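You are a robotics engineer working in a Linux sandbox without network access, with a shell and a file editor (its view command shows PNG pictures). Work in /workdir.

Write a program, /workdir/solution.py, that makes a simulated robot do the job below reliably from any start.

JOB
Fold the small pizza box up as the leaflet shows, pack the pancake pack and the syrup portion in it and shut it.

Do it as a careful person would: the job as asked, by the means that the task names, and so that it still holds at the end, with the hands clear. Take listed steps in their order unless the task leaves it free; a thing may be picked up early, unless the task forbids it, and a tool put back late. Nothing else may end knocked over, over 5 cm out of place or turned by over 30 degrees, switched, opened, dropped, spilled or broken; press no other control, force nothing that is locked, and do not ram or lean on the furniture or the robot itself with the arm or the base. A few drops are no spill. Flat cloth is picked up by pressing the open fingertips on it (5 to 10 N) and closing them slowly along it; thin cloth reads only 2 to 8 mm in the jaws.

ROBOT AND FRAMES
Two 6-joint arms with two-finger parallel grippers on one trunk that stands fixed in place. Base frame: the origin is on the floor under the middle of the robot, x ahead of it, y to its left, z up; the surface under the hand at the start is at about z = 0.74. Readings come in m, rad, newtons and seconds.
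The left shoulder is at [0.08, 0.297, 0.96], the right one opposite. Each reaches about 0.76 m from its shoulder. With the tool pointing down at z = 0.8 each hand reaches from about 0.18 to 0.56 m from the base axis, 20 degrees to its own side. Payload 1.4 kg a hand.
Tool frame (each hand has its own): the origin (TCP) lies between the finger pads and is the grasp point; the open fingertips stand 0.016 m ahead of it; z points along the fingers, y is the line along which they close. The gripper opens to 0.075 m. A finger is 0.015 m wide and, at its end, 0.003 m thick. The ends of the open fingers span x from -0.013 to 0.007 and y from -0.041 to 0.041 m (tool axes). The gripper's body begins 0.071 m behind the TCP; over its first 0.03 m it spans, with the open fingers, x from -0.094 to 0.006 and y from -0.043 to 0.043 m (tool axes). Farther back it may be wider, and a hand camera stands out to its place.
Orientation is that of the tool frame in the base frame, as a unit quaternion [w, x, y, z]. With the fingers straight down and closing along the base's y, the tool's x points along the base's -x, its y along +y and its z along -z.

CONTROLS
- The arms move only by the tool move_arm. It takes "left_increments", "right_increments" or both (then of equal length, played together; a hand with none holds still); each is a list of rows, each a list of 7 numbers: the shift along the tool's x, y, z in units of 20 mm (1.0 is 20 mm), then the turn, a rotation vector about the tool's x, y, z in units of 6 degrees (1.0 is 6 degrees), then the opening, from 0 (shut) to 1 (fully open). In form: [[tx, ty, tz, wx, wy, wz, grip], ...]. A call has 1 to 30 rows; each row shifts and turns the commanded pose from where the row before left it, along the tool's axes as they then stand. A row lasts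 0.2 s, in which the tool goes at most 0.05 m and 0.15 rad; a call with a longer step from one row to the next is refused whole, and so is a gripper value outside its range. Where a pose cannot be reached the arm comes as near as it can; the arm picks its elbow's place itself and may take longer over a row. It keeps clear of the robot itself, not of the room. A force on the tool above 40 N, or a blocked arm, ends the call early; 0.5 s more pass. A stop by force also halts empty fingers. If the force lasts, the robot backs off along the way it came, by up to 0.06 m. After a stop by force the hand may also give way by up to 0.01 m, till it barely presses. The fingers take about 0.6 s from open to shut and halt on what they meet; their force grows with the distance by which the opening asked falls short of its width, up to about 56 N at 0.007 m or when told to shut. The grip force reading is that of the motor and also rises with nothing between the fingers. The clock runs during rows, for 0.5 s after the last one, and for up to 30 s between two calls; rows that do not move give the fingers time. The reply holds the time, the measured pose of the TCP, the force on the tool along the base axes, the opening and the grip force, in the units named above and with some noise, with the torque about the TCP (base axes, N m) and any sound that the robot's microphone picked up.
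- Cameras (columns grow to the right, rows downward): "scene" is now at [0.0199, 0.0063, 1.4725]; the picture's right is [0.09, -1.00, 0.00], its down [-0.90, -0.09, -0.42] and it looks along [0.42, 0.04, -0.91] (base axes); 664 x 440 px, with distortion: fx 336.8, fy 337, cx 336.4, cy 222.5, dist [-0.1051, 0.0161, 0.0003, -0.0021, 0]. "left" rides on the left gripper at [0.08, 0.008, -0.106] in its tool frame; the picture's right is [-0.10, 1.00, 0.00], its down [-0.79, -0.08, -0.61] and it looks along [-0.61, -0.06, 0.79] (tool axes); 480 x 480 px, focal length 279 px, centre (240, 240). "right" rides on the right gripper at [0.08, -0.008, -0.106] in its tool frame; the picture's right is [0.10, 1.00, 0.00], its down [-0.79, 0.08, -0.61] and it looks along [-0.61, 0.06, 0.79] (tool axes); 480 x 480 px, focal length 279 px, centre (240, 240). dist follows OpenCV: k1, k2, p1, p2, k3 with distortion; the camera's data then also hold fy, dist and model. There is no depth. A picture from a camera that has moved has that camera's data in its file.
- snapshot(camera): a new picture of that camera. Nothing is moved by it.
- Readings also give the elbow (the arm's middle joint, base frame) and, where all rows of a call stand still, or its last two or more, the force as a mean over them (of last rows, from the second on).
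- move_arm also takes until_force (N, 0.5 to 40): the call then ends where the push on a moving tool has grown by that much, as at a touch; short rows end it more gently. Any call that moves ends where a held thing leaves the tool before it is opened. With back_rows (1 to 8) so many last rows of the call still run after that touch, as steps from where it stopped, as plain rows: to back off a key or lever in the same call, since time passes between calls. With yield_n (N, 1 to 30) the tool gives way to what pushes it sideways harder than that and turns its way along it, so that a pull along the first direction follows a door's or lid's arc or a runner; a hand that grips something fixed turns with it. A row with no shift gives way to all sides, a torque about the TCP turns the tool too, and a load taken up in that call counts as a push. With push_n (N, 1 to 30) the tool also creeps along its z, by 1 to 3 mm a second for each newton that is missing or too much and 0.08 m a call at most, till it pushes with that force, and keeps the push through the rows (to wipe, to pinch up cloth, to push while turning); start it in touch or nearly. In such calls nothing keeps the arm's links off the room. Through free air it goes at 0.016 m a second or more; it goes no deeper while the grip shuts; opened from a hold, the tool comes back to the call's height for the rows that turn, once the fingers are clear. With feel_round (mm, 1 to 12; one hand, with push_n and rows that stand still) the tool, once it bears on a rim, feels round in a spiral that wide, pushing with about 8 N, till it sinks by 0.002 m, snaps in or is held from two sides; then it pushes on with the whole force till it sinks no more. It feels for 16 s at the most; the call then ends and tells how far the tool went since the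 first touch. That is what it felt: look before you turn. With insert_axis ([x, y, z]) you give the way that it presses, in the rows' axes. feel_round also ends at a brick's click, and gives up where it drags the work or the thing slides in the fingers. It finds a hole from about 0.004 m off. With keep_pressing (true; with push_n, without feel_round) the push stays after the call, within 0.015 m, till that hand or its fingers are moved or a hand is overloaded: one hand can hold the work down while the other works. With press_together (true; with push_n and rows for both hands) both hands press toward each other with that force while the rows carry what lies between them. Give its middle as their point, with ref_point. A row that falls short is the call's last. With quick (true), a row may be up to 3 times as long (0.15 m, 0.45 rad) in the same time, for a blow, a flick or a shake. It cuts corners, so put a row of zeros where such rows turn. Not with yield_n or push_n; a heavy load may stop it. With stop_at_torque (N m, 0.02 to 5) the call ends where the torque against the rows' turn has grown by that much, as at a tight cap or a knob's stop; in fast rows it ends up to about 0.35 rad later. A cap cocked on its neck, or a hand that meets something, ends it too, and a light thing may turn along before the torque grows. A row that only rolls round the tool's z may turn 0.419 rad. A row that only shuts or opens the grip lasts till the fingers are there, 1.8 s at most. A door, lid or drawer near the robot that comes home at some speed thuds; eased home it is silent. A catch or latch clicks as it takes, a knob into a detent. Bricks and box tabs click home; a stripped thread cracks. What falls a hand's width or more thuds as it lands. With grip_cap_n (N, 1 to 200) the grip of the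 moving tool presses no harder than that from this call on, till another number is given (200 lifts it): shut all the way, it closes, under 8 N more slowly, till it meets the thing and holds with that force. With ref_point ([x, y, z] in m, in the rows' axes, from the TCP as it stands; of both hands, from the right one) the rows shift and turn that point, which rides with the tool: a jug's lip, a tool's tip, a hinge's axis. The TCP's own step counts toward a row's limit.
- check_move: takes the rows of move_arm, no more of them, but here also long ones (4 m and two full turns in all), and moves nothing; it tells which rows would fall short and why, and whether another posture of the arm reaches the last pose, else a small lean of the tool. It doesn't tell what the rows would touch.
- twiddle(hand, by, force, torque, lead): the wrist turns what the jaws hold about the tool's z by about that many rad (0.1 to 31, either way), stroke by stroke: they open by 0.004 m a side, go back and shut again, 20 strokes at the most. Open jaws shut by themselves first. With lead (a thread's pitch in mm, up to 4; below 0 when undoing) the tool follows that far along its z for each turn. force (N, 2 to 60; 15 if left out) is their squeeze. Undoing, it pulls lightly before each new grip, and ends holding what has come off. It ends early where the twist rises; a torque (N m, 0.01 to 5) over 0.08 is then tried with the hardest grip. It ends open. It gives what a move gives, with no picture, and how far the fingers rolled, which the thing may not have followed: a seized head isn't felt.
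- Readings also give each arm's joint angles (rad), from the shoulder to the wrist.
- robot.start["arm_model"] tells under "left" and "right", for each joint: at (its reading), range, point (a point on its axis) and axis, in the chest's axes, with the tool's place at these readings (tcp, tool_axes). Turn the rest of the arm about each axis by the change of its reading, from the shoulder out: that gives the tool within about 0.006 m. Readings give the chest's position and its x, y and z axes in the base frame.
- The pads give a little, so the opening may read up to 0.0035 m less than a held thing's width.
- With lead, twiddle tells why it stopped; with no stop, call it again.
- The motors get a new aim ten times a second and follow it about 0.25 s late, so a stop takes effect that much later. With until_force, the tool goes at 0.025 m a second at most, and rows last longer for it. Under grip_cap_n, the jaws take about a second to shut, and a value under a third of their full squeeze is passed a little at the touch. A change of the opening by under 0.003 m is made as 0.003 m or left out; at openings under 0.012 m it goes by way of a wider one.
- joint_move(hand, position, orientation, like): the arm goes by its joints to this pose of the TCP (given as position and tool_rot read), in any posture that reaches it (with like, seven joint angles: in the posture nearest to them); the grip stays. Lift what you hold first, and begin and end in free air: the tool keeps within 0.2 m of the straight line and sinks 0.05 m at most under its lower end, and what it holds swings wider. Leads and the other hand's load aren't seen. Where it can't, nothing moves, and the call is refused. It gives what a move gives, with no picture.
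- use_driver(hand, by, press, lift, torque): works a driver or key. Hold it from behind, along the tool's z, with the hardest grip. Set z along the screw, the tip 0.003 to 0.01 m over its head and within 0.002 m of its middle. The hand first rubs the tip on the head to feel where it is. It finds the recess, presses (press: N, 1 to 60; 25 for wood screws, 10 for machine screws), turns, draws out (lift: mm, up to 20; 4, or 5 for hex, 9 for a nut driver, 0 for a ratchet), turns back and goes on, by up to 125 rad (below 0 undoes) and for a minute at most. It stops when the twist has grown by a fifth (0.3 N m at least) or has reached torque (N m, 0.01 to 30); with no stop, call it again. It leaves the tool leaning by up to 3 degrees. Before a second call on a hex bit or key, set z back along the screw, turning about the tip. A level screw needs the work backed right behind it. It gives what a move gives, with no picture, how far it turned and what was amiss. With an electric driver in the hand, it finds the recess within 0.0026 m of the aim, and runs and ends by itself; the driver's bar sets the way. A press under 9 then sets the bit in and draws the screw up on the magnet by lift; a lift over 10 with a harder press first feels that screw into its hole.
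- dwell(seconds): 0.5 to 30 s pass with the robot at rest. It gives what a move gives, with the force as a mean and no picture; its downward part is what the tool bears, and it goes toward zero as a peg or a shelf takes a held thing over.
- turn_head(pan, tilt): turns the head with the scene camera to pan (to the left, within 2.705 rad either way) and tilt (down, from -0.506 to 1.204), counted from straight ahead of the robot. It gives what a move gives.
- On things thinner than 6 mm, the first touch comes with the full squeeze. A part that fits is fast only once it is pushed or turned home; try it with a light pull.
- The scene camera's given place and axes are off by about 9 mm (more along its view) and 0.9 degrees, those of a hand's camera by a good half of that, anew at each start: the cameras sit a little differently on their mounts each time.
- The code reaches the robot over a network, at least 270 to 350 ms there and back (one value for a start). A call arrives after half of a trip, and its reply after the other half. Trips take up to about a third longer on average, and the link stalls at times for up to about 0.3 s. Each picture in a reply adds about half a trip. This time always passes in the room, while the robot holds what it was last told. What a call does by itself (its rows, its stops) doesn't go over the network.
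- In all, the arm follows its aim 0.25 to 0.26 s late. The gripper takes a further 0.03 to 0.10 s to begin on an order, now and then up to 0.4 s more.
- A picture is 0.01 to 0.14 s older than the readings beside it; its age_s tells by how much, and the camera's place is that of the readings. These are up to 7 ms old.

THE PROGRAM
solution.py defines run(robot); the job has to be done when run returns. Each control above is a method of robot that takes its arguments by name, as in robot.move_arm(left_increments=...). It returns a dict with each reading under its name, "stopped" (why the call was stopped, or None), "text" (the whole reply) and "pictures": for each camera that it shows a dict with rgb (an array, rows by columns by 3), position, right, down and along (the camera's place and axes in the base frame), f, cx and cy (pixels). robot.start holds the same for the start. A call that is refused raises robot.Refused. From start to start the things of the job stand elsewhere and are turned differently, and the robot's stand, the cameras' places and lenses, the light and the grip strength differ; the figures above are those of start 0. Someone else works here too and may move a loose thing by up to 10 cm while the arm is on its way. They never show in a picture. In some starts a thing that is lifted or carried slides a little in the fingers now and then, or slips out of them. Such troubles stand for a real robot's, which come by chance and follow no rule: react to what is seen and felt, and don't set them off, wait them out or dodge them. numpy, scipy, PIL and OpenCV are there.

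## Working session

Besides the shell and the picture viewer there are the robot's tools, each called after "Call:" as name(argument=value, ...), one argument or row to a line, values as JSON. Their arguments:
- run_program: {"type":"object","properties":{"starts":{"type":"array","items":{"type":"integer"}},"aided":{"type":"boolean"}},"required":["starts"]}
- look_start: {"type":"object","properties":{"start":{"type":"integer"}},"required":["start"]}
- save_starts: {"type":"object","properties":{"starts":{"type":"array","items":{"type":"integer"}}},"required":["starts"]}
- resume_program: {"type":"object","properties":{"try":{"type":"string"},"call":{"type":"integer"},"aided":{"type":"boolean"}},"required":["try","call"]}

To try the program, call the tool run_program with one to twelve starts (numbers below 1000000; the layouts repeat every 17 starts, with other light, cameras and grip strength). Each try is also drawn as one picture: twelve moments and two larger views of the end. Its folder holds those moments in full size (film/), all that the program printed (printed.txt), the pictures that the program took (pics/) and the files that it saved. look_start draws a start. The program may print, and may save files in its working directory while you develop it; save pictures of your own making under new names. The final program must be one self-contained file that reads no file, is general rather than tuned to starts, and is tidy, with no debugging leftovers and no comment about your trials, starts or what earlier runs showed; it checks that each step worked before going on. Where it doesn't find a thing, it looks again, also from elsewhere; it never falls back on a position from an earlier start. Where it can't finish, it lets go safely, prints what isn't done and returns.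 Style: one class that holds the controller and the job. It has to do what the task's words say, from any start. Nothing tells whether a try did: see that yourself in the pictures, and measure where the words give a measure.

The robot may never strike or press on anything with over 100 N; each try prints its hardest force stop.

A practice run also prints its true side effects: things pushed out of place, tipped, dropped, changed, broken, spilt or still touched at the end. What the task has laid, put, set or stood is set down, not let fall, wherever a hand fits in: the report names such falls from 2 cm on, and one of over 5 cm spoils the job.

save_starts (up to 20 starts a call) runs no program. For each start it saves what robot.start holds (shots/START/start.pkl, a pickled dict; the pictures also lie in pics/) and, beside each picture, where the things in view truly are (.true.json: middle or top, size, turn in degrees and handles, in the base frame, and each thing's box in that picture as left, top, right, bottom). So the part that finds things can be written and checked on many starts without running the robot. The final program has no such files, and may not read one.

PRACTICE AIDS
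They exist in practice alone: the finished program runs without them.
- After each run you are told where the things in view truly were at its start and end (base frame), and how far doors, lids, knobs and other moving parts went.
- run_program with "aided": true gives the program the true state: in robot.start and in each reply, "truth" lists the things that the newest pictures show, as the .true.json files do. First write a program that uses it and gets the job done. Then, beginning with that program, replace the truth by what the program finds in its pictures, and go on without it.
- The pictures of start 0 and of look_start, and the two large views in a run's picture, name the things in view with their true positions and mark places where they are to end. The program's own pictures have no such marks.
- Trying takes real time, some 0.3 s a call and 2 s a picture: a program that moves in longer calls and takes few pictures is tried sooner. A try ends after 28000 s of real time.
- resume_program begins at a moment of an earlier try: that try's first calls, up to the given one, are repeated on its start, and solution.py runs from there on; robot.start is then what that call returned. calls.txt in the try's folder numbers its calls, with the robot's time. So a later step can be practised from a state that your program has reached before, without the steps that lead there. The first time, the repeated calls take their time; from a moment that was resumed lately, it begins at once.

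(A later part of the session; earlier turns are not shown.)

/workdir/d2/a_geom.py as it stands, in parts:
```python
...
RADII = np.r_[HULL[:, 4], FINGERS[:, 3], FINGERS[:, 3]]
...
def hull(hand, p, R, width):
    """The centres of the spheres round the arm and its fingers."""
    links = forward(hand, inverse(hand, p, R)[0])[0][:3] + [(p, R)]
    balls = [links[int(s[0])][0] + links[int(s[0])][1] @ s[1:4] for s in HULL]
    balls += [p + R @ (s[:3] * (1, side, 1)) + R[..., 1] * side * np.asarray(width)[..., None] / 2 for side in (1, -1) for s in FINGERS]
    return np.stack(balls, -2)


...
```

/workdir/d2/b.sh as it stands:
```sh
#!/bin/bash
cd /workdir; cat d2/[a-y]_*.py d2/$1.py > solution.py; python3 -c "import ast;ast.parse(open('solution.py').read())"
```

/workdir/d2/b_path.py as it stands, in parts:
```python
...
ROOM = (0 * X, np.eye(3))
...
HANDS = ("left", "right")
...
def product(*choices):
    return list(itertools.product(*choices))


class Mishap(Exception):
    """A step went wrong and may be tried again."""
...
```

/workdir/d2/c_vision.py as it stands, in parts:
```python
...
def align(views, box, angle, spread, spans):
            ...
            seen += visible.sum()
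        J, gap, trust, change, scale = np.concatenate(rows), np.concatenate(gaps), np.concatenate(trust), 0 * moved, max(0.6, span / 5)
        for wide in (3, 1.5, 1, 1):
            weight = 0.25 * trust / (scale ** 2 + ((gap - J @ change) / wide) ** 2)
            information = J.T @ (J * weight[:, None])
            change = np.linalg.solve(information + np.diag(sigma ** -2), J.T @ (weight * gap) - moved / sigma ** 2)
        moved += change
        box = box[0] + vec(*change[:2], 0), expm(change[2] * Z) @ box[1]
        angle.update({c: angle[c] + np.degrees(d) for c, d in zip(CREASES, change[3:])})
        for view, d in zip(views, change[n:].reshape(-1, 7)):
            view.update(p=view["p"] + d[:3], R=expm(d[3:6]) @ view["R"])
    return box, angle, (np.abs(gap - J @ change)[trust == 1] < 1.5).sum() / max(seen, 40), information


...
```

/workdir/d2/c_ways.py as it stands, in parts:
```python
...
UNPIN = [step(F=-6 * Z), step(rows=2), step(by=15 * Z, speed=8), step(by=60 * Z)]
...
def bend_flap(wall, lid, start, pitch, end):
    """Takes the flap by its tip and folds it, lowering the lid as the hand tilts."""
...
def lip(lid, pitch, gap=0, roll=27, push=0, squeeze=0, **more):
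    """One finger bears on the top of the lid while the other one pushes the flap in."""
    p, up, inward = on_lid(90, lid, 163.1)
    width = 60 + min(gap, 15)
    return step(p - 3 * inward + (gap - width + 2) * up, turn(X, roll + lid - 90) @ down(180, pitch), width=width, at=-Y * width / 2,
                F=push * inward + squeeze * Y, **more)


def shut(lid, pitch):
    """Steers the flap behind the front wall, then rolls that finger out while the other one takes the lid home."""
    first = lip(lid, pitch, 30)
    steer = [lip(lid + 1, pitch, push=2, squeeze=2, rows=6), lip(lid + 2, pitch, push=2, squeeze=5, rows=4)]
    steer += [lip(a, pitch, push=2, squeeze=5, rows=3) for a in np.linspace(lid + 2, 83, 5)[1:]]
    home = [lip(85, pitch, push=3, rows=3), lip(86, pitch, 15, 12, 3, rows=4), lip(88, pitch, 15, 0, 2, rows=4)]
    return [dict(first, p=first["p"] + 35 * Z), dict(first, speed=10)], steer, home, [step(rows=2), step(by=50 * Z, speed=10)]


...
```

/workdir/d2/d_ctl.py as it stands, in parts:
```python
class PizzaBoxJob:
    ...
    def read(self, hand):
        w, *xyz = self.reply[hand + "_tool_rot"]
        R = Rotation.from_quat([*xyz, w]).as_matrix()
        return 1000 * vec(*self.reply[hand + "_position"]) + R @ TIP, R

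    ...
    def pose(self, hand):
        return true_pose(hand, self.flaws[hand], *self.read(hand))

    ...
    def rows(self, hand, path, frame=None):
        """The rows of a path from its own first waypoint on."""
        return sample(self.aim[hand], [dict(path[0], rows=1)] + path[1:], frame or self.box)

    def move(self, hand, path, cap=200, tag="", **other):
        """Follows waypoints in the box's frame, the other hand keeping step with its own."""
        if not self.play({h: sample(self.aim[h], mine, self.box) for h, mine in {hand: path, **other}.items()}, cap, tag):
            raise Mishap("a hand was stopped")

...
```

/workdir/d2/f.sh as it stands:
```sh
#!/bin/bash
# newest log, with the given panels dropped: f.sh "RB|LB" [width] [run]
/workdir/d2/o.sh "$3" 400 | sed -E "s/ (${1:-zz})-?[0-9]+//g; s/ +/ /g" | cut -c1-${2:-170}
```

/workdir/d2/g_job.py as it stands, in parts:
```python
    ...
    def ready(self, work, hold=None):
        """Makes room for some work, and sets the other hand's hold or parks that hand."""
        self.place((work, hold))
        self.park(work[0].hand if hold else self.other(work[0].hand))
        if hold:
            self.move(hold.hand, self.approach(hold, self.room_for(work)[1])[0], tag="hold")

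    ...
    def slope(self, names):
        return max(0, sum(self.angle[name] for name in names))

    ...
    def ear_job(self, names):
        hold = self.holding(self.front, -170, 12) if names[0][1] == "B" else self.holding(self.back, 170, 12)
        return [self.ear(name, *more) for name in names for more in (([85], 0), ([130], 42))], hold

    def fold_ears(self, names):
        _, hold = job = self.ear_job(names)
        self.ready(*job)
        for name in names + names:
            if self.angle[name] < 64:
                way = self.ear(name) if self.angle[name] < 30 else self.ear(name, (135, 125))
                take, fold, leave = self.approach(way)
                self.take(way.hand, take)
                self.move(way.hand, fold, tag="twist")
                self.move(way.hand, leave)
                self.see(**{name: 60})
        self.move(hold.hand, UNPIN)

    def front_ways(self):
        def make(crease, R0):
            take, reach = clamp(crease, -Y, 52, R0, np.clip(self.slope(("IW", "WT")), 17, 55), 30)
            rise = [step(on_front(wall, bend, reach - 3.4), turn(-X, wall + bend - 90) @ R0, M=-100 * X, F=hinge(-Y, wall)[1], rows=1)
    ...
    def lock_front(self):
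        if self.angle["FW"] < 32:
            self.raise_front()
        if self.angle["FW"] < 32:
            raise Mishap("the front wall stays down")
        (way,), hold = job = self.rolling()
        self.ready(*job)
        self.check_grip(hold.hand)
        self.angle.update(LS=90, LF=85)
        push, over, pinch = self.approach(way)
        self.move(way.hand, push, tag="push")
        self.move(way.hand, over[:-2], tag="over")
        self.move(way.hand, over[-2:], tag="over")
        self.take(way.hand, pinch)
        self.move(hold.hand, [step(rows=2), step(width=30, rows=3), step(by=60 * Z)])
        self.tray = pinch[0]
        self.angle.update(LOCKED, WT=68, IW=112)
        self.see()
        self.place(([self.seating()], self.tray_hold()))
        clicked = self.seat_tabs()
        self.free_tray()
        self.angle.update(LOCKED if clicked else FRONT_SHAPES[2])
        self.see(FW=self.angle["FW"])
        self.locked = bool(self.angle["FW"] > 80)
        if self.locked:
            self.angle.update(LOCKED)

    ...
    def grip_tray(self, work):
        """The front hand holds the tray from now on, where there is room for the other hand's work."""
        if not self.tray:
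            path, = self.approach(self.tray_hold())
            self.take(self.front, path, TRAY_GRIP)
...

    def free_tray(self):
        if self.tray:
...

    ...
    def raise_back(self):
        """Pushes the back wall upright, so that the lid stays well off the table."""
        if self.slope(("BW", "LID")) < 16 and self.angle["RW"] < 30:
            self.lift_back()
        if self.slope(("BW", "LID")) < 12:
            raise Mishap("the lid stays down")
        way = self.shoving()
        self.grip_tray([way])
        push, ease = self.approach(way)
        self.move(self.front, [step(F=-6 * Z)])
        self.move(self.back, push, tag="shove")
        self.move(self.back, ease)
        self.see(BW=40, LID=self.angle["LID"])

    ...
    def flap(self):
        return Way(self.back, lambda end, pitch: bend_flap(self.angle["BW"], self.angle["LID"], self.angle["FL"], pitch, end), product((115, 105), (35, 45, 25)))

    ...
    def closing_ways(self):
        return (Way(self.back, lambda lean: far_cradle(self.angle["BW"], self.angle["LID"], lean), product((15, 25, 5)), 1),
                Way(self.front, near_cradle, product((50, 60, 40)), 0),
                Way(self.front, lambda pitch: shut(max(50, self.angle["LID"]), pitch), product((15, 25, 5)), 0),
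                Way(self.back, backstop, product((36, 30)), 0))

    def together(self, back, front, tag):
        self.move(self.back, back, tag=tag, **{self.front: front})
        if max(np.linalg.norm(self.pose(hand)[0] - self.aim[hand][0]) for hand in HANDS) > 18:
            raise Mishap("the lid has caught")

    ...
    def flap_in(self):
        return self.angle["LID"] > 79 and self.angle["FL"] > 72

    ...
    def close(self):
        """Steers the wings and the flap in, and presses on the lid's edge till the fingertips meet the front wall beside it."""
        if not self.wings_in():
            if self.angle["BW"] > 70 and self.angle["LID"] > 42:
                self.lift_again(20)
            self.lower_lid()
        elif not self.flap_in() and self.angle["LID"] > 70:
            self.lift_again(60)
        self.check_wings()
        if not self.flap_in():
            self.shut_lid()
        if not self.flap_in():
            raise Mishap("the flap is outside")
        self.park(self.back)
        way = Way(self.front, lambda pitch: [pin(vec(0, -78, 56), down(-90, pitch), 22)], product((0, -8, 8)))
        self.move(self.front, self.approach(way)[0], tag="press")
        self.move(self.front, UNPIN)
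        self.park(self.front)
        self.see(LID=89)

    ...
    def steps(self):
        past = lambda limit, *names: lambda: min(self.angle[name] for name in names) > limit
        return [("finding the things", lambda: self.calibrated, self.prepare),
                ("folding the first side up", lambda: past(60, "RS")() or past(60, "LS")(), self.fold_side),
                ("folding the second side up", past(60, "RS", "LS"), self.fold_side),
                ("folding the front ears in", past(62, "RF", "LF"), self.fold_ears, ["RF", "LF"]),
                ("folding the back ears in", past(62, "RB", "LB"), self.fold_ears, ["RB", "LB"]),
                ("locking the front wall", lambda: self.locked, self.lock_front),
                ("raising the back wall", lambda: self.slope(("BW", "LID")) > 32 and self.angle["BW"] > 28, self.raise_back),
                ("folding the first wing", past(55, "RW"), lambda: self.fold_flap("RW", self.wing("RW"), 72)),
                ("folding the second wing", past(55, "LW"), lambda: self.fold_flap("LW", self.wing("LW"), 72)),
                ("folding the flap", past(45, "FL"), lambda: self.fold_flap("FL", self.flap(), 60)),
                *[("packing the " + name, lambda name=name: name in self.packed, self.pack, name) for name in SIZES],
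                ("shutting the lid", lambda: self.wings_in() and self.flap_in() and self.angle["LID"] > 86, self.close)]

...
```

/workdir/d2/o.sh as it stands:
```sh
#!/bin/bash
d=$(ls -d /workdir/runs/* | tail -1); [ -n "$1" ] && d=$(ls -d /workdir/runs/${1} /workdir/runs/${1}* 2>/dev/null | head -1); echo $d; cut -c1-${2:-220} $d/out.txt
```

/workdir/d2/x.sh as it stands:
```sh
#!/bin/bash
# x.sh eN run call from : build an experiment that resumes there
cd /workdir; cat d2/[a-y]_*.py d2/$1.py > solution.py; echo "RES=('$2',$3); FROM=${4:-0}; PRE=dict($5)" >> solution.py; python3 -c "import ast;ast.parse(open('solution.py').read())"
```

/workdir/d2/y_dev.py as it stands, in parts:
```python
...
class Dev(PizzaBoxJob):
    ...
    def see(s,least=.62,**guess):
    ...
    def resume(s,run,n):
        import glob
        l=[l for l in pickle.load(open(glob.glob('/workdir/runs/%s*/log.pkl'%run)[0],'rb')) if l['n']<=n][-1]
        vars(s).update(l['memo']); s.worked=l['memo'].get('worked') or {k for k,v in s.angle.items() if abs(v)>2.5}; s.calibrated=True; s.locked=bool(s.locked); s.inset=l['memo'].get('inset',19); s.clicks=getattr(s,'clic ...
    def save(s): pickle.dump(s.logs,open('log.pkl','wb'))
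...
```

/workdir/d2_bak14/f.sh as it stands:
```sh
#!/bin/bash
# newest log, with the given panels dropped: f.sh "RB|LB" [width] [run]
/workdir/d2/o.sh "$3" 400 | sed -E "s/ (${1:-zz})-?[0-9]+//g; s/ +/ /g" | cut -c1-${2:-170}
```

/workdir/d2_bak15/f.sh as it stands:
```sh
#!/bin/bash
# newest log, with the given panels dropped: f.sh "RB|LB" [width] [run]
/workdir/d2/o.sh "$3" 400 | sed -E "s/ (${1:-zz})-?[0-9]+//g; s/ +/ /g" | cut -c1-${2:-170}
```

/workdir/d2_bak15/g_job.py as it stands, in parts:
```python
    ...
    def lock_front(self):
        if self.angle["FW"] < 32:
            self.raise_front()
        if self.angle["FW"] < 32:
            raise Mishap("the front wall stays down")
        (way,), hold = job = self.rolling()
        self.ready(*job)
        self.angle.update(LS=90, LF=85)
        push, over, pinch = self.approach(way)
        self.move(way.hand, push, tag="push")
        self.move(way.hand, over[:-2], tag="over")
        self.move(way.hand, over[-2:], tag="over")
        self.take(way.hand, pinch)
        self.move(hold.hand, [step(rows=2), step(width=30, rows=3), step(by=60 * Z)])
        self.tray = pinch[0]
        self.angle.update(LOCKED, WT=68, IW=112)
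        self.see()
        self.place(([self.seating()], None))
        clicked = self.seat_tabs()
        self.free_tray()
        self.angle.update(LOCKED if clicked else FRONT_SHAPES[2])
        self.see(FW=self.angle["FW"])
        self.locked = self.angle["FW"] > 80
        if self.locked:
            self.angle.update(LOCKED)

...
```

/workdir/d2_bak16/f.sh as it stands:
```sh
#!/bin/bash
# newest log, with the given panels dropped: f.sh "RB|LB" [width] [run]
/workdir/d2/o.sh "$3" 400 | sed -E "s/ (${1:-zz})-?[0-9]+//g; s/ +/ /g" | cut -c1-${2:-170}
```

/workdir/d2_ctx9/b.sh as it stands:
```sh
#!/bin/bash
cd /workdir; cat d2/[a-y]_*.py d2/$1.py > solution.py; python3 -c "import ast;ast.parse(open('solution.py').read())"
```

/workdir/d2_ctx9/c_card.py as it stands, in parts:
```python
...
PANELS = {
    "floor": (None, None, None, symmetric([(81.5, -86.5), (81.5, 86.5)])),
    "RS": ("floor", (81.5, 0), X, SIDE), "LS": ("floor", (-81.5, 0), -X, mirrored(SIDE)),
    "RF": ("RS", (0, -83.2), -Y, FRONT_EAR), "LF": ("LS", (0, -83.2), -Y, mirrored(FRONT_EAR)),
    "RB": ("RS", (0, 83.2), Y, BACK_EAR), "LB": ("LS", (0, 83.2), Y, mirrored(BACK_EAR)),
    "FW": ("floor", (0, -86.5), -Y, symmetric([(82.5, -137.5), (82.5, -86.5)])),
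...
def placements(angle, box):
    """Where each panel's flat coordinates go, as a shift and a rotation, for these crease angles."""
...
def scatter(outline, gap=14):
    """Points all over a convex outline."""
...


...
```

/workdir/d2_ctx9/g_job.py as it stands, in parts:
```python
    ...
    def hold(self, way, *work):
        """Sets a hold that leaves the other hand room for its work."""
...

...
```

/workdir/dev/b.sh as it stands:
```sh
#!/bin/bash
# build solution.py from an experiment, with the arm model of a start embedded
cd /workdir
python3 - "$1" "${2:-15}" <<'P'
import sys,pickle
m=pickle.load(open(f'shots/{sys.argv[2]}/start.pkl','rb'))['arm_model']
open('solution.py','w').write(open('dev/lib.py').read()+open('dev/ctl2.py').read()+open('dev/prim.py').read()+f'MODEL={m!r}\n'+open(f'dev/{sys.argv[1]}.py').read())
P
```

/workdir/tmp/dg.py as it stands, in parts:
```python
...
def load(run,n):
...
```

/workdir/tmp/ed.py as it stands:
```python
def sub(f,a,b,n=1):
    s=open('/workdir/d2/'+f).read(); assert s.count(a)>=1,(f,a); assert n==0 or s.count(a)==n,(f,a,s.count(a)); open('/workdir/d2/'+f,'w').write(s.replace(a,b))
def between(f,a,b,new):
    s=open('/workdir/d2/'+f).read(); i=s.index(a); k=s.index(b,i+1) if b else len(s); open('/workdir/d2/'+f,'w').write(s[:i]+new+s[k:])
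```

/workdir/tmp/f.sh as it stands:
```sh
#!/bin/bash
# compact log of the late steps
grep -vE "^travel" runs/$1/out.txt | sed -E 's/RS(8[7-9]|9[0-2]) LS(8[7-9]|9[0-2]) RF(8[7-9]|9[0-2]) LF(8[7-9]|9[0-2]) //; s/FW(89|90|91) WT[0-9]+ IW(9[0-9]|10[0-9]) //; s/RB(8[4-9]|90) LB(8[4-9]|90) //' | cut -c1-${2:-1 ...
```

```bash
cd /workdir; cat > tmp/e1.py <<'EOF'
exec(open('tmp/ed.py').read())
sub('c_vision.py','angle.update({c: angle[c] + np.degrees(d) for','angle.update({c: float(angle[c] + np.degrees(d)) for')
sub('g_job.py','self.locked = bool(self.angle["FW"] > 80)','self.locked = self.angle["FW"] > 80')
sub('y_dev.py','s.locked=bool(s.locked);','s.locked=bool(s.locked); s.angle={k:float(v) for k,v in s.angle.items()};')
sub('g_job.py','self.see(FW=self.angle["FW"])','self.see(**{name: self.angle[name] for name in ("FW", "RB", "LB")})')
sub('g_job.py','''        _, hold = job = self.ear_job(names)
        self.ready(*job)
''','''        work, hold = self.ear_job(names)
        if self.locked:
            self.grip_tray(work)
        else:
            self.ready(work, hold)
''')
sub('g_job.py','''                self.see(**{name: 60})
        self.move(hold.hand, UNPIN)
''','''                self.see(**{name: 60})
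        if self.locked:
            self.free_tray()
        else:
            self.move(hold.hand, UNPIN)
''')
sub('g_job.py','''                ("raising the back wall",''','''                ("keeping the back ears in", past(50, "RB", "LB"), self.fold_ears, ["RB", "LB"]),
                ("raising the back wall",''')
sub('g_job.py','''        if self.slope(("BW", "LID")) < 12:
            raise Mishap("the lid stays down")''','''        if self.angle["BW"] < 8 or self.slope(("BW", "LID")) < 12:
            raise Mishap("the back wall stays down")''')
EOF
python3 tmp/e1.py;  d2/x.sh e2 118_start5 458 13
```

```text
(no output)
```

Call:
resume_program(
  try="118_start5",
  call=458,
  aided=true,
)

```text
start 5: the program ran to its end; ended at 1399 s after 86 calls; force stops 0; side effects: none; picture: runs/120_start5/film.png
truly, at the start (base frame, m): small pizza box middle [0.366, 0.021, 0.741], turned 175.0 degrees; pancake pack middle [0.358, 0.383, 0.751], turned 145.0 degrees; small pizza box inside top [0.366, 0.019, 0.743], turned 175.0 degrees; syrup portion middle [0.565, -0.322, 0.749], turned 81.0 degrees; small pizza box right front ear middle [0.27, 0.142, 0.741], turned to -0.0 degrees (shut 90.0, open 0.0); small pizza box back wall middle [0.356, -0.091, 0.741], turned to -0.0 degrees (shut 90.0, open 0.0); small pizza box front wall middle [0.376, 0.133, 0.741], turned to -0.0 degrees (shut 90.0, open 0.0); small pizza box right back ear middle [0.25, -0.081, 0.741], turned to 0.0 degrees (shut 90.0, open 0.0); small pizza box wall top middle [0.379, 0.161, 0.741], turned to -0.0 degrees (shut 90.0, open 0.0); small pizza box inner wall middle [0.381, 0.19, 0.741], turned to -0.0 degrees (shut 90.0, open 0.0); small pizza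 box lid middle [0.347, -0.198, 0.741], turned to 0.0 degrees (shut 90.0, open 0.0); small pizza box right lid wing middle [0.25, -0.192, 0.741], turned to 0.0 degrees (shut 90.0, open 0.0); small pizza box right side middle [0.26, 0.03, 0.741], turned to -0.0 degrees (shut 90.0, open 0.0); small pizza box left back ear middle [0.463, -0.1, 0.741], turned to 0.0 degrees (shut 90.0, open 0.0); small pizza box left lid wing middle [0.443, -0.209, 0.741], turned to 0.0 degrees (shut 90.0, open 0.0); small pizza box left front ear middle [0.483, 0.124, 0.741], turned to -0.0 degrees (shut 90.0, open 0.0)
truly, at the end (base frame, m): small pizza box middle [0.39, 0.043, 0.741], turned 171.0 degrees; small pizza box lid flap middle [0.401, 0.115, 0.871], turned to 23.9 degrees (shut 90.0, open 0.0); small pizza box wall top middle [0.403, 0.125, 0.793], turned to 83.4 degrees (shut 90.0, open 0.0); small pizza box front wall middle [0.403, 0.128, 0.767], turned to 89.5 degrees (shut 90.0, open 0.0); small pizza box inner wall middle [0.402, 0.121, 0.768], turned to 95.7 degrees (shut 90.0, open 0.0); small pizza box right lid wing middle [0.312, 0.048, 0.815], turned to 87.7 degrees (shut 90.0, open 0.0); small pizza box lid middle [0.387, 0.023, 0.831], turned to 67.7 degrees (shut 90.0, open 0.0); small pizza box back wall middle [0.376, -0.045, 0.767], turned to 84.2 degrees (shut 90.0, open 0.0)
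truly, parts that move: small pizza box right front ear turns from 90 (shut) to 0 (open) degrees: -0 at the start, -0 to -0 on the way, -0 at the end; small pizza box back wall turns from 90 (shut) to 0 (open) degrees: -0 at the start, -0 to 90.5 on the way, 84.2 at the end; small pizza box front wall turns from 90 (shut) to 0 (open) degrees: -0 at the start, -0 to 89.5 on the way, 89.5 at the end; small pizza box right back ear turns from 90 (shut) to 0 (open) degrees: 0 at the start, 0 to 90 on the way, 89.3 at the end; small pizza box wall top turns from 90 (shut) to 0 (open) degrees: -0 at the start, -0 to 83.5 on the way, 83.4 at the end; small pizza box inner wall turns from 90 (shut) to 0 (open) degrees: -0 at the start, -0 to 95.7 on the way, 95.7 at the end; small pizza box lid turns from 90 (shut) to 0 (open) degrees: 0 at the start, 0 to 91.3 on the way, 67.7 at the end; small pizza box right lid wing turns from 90 (shut) to 0 (open) degrees: 0 at the start, 0 to 88.6 on the way, 87.7 at the end
shutting the lid: the lid has caught
shutting the lid: the lid has caught
shutting the lid: the lid has caught
shutting the lid: the lid has caught
shutting the lid: the lid has caught
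```

```bash
cd /workdir; tmp/f.sh 120_start5 | head -40
```

```text
   see[461] box[403 60] y165 BW90 LID86 RW88 LW87 FL39 sh0.99 
  # == shutting the lid 461
reopen[465] l[0 -139 113] e[0 2 0] F[-1 -2 0] | box[403 59] y165 BW84 LID68 RW89 LW87 FL40  
   see[467] box[403 59] y165 BW84 LID68 RW89 LW87 FL40 sh0.97 
stop[472] r[0 98 29] e[0 3 1] F[0 0 0] w75/0 | box[403 59] y165 BW84 LID68 RW89 LW87 FL40  
lip[477] l[-2 -60 105] e[-2 0 4] F[1 0 -1] w75/0 | box[403 59] y165 BW85 LID71 RW88 LW87 FL40  
shut[478] r[-1 98 30] e[-1 5 2] F[-1 -8 -3] w75/0 l[-4 -74 55] e[-4 -29 -3] F[-1 9 -3] w62/11 r[-6 1 1] | box[402 55] y165 BW87 LID90 RW88 LW87 FL14  
  # MISHAP the lid has caught
   see[483] box[400 56] y166 BW84 LID67 RW88 LW87 FL41 sh0.98 
stop[487] r[0 99 28] e[0 4 0] F[-1 0 0] w75/0 | box[400 56] y166 BW84 LID67 RW88 LW87 FL41  
lip[492] l[-2 -57 109] e[-2 2 5] F[0 0 -2] w75/0 | box[400 55] y166 BW84 LID69 RW88 LW87 FL41  
shut[493] r[-1 99 29] e[-1 6 1] F[1 -8 -3] w75/0 l[-4 -74 54] e[-4 -28 -4] F[0 11 -4] w61/10 r[-6 0 1] | box[401 50] y166 BW87 LID90 RW88 LW87 FL12  
  # MISHAP the lid has caught
   see[498] box[398 53] y167 BW84 LID67 RW88 LW87 FL40 sh0.99 ERR RS+5
   see[501] box[398 53] y167 BW84 LID67 RW88 LW87 FL40 sh1.00 ERR RS+5
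stop[502] r[1 98 29] e[1 3 1] F[-1 0 -1] w75/0 | box[398 53] y167 BW84 LID67 RW88 LW87 FL40  
   see[506] box[398 53] y167 BW84 LID67 RW88 LW87 FL40 sh0.99 ERR RS+5
lip[507] l[-3 -58 111] e[-3 0 4] F[1 0 -1] w75/0 | box[398 53] y167 BW84 LID69 RW88 LW87 FL40  
shut[508] r[-1 98 29] e[-1 5 1] F[0 -7 -3] w75/0 l[-3 -74 53] e[-3 -28 -5] F[0 11 -3] w62/9 r[-6 0 1] | box[398 48] y167 BW87 LID91 RW88 LW87 FL11  
  # MISHAP the lid has caught
   see[513] box[395 51] y168 BW84 LID66 RW88 LW87 FL38 sh0.99 ERR RS+5 d[-1 3] y0.1
   see[516] box[395 51] y168 BW84 LID66 RW88 LW87 FL38 sh1.00 ERR RS+5
stop[517] r[1 99 28] e[1 4 0] F[0 0 0] w75/0 | box[395 51] y168 BW84 LID66 RW88 LW87 FL38  
   see[521] box[395 51] y168 BW84 LID66 RW88 LW87 FL38 sh0.96 ERR RS+5
lip[522] l[-1 -56 112] e[-1 1 5] F[-1 1 -2] w75/1 | box[395 51] y168 BW84 LID68 RW88 LW87 FL37  
shut[523] r[-1 99 28] e[-1 6 0] F[0 -7 -3] w75/0 l[-2 -74 53] e[-2 -28 -5] F[0 10 -3] w61/7 r[-6 0 1] | box[395 45] y168 BW87 LID91 RW88 LW87 FL6  
  # MISHAP the lid has caught
   see[528] box[392 46] y170 BW84 LID68 RW88 LW87 FL32 sh0.96 ERR RS+5 d[0 4] y-0.5
   see[531] box[392 46] y170 BW84 LID68 RW88 LW87 FL32 sh0.99 ERR RS+5
stop[532] r[1 98 27] e[1 3 -1] F[1 0 1] w75/0 | box[392 46] y170 BW84 LID68 RW88 LW87 FL32  
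   see[536] box[392 46] y170 BW84 LID68 RW88 LW87 FL32 sh0.96 ERR RS+5
lip[537] l[-2 -58 108] e[-2 2 5] F[0 1 -2] w75/0 | box[392 46] y170 BW84 LID69 RW88 LW87 FL31  
shut[538] r[1 100 27] e[1 7 -1] F[-1 -8 -3] w75/0 l[-3 -73 52] e[-3 -27 -6] F[1 9 -2] w61/5 r[-6 0 1] | box[391 39] y170 BW87 LID91 RW88 LW87  
  # MISHAP the lid has caught
   see[543] box[390 43] y171 BW84 LID68 RW88 LW87 FL24 sh0.94 ERR RS+5 BW+5 d[0 5] y-0.5
UNFINISHED shutting the lid failed again and again
END robot 1394 s, real 146 s, cpu 21 s, calls 543
```

```bash
cd /workdir; cat > tmp/e1.py <<'EOF'
exec(open('tmp/ed.py').read())
sub('c_ways.py','first = lip(lid, pitch, 30)','first = lip(lid, pitch, 36, 19)')
sub('g_job.py','shut(max(50, self.angle["LID"]), pitch)','shut(np.clip(self.slope(("BW", "LID")) - 90, 45, 72), pitch)')
sub('g_job.py','''        if max(np.linalg.norm(self.pose(hand)[0] - self.aim[hand][0]) for hand in HANDS) > 18:
''','''        if any((np.abs(self.pose(hand)[0] - self.aim[hand][0]) > (18, 18, 12)).any() for hand in HANDS):
''')
sub('g_job.py','self.angle["LID"] > 70:','self.slope(("BW", "LID")) > 160:')
EOF
python3 tmp/e1.py;  d2/x.sh e2 118_start5 458 13; cat > tmp/t1.py <<'EOF'
exec(open('/workdir/tmp/dg.py').read())
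j=load('115_start5',350); j.angle.update(BW=35,LID=2,FL=5,RW=70,LW=68)
for end in (105,115,125,135,145):
  o=[]
  for pitch in (25,35,45):
    take,fold,leave=bend_flap(35,2,5,pitch,end); rows=j.rows(j.back,take+fold); 
    i=np.argmax([np.linalg.norm(r[2][3:]) - 1e-3*np.linalg.norm(r[0]-j.box[0]) for r in rows]); p,R,_,w=rows[i]
    b=(hull(j.back,p,R,w)-j.box[0])@j.box[1]; P=placements(j.angle,ROOM)
    d={n:(cKDTree(P[n][0]+scatter(PANELS[n][3],4)@P[n][1].T).query(b)[0]-RADII)[7:] for n in ('LID','RW','RS')}
    o.append(' '.join('%s%d(%d)'%(n,v.min(),v.argmin()+7) for n,v in d.items()))
  print(end,' | '.join(o))
EOF
python3 tmp/t1.py
```

```text
105 LID19(28) RW49(25) RS131(23) | LID18(28) RW41(25) RS126(23) | LID18(28) RW38(23) RS124(23)
115 LID17(28) RW44(25) RS111(23) | LID16(28) RW38(25) RS102(15) | LID16(28) RW28(23) RS97(15)
125 LID15(28) RW37(25) RS70(15) | LID14(28) RW35(23) RS56(15) | LID14(28) RW19(23) RS52(15)
135 LID11(28) RW29(25) RS30(15) | LID11(28) RW27(23) RS12(15) | LID10(28) RW12(23) RS7(15)
145 LID8(28) RW22(25) RS1(15) | LID7(28) RW21(23) RS-27(15) | LID7(28) RW6(23) RS-24(15)
```

Call:
resume_program(
  try="118_start5",
  call=458,
  aided=true,
)

```text
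start 5: the program ran to its end; ended at 1258 s after 34 calls; force stops 0; side effects: none; picture: runs/121_start5/film.png
truly, at the start (base frame, m): small pizza box middle [0.366, 0.021, 0.741], turned 175.0 degrees; pancake pack middle [0.358, 0.383, 0.751], turned 145.0 degrees; small pizza box inside top [0.366, 0.019, 0.743], turned 175.0 degrees; syrup portion middle [0.565, -0.322, 0.749], turned 81.0 degrees; small pizza box right front ear middle [0.27, 0.142, 0.741], turned to -0.0 degrees (shut 90.0, open 0.0); small pizza box back wall middle [0.356, -0.091, 0.741], turned to -0.0 degrees (shut 90.0, open 0.0); small pizza box front wall middle [0.376, 0.133, 0.741], turned to -0.0 degrees (shut 90.0, open 0.0); small pizza box right back ear middle [0.25, -0.081, 0.741], turned to 0.0 degrees (shut 90.0, open 0.0); small pizza box wall top middle [0.379, 0.161, 0.741], turned to -0.0 degrees (shut 90.0, open 0.0); small pizza box inner wall middle [0.381, 0.19, 0.741], turned to -0.0 degrees (shut 90.0, open 0.0); small pizza box lid middle [0.347, -0.198, 0.741], turned to 0.0 degrees (shut 90.0, open 0.0); small pizza box right lid wing middle [0.25, -0.192, 0.741], turned to 0.0 degrees (shut 90.0, open 0.0); small pizza box right side middle [0.26, 0.03, 0.741], turned to -0.0 degrees (shut 90.0, open 0.0); small pizza box left back ear middle [0.463, -0.1, 0.741], turned to 0.0 degrees (shut 90.0, open 0.0); small pizza box left lid wing middle [0.443, -0.209, 0.741], turned to 0.0 degrees (shut 90.0, open 0.0); small pizza box left front ear middle [0.483, 0.124, 0.741], turned to -0.0 degrees (shut 90.0, open 0.0)
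truly, at the end (base frame, m): small pizza box inside top [0.403, 0.074, 0.743], turned 165.0 degrees; small pizza box wall top middle [0.425, 0.156, 0.793], turned to 86.9 degrees (shut 90.0, open 0.0); small pizza box front wall middle [0.426, 0.159, 0.767], turned to 89.5 degrees (shut 90.0, open 0.0); small pizza box lid flap middle [0.423, 0.149, 0.772], turned to 86.2 degrees (shut 90.0, open 0.0); small pizza box right side middle [0.325, 0.097, 0.767], turned to 89.9 degrees (shut 90.0, open 0.0); small pizza box right lid wing middle [0.327, 0.092, 0.773], turned to 88.0 degrees (shut 90.0, open 0.0); small pizza box lid middle [0.402, 0.069, 0.793], turned to 92.3 degrees (shut 90.0, open 0.0)
truly, parts that move: small pizza box right front ear turns from 90 (shut) to 0 (open) degrees: -0 at the start, -0 to -0 on the way, -0 at the end; small pizza box back wall turns from 90 (shut) to 0 (open) degrees: -0 at the start, -0 to 90.5 on the way, 87.7 at the end; small pizza box front wall turns from 90 (shut) to 0 (open) degrees: -0 at the start, -0 to 89.5 on the way, 89.5 at the end; small pizza box right back ear turns from 90 (shut) to 0 (open) degrees: 0 at the start, 0 to 90 on the way, 89.3 at the end; small pizza box wall top turns from 90 (shut) to 0 (open) degrees: -0 at the start, -0 to 86.9 on the way, 86.9 at the end; small pizza box inner wall turns from 90 (shut) to 0 (open) degrees: -0 at the start, -0 to 95.7 on the way, 93.6 at the end; small pizza box lid turns from 90 (shut) to 0 (open) degrees: 0 at the start, 0 to 92.3 on the way, 92.3 at the end; small pizza box right lid wing turns from 90 (shut) to 0 (open) degrees: 0 at the start, 0 to 88.6 on the way, 88 at the end
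```

```bash
cd /workdir; tmp/f.sh 121_start5 | head -20
```

```text
   see[461] box[403 60] y165 BW90 LID86 RW88 LW87 FL39 sh0.99 
  # == shutting the lid 461
reopen[465] l[-1 -139 113] e[-1 1 1] F[-2 -2 0] | box[403 59] y165 BW84 LID68 RW89 LW87 FL41  
   see[467] box[403 59] y165 BW84 LID68 RW89 LW87 FL41 sh0.97 
stop[472] r[-1 98 29] e[-1 3 1] F[-1 -1 0] w75/0 | box[403 59] y165 BW84 LID68 RW89 LW87 FL41  
lip[477] l[-1 -60 122] e[-1 1 2] F[0 1 0] w75/0 | box[403 59] y165 BW84 LID68 RW89 LW87 FL41  
shut[478] r[-2 89 32] e[-2 -4 4] F[-1 -3 1] w75/0 l[2 -43 56] e[2 2 -2] F[0 3 -2] w60/2 | box[403 63] y165 BW87 LID88 RW88 LW87 FL103  
shut[479] r[-1 94 30] e[-1 1 2] F[0 1 0] w75/0 l[3 -51 63] e[3 5 3] F[-1 1 -4] w75/1 | box[403 76] y165 BW87 LID87 RW88 LW87 FL91  
shut[480] r[1 136 85] e[1 3 -3] F[1 1 0] w75/0 l[1 -55 106] e[1 1 -5] F[0 1 1] w75/0 | box[403 76] y165 BW87 LID87 RW88 LW87 FL91  
   see[483] box[403 76] y165 BW87 LID87 RW88 LW87 FL91 sh0.99 ERR RS+5 FL-13 MOVED15
   see[487] box[403 76] y165 BW87 LID87 RW88 LW88 FL91 sh0.98 ERR RS+5 FL-13
press[488] l[0 -80 52] e[0 -2 -4] F[0 -1 -20] | box[403 75] y165 BW88 LID92 RW88 LW88 FL86  
   see[491] box[403 75] y165 BW88 LID92 RW88 LW88 FL86 sh0.99 ERR RS+5 FL-9
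END robot 1254 s, real 53 s, cpu 9 s, calls 491
```

```bash
cd /workdir; cat > tmp/e1.py <<'EOF'
exec(open('tmp/ed.py').read())
sub('g_job.py','product((115, 105), (35, 45, 25))','product((125, 115, 105), (35, 45, 25))')
sub('g_job.py','self.angle["FL"] > 72','self.angle["FL"] > 66')
EOF
python3 tmp/e1.py; d2/b.sh e1
```

```text
(no output)
```

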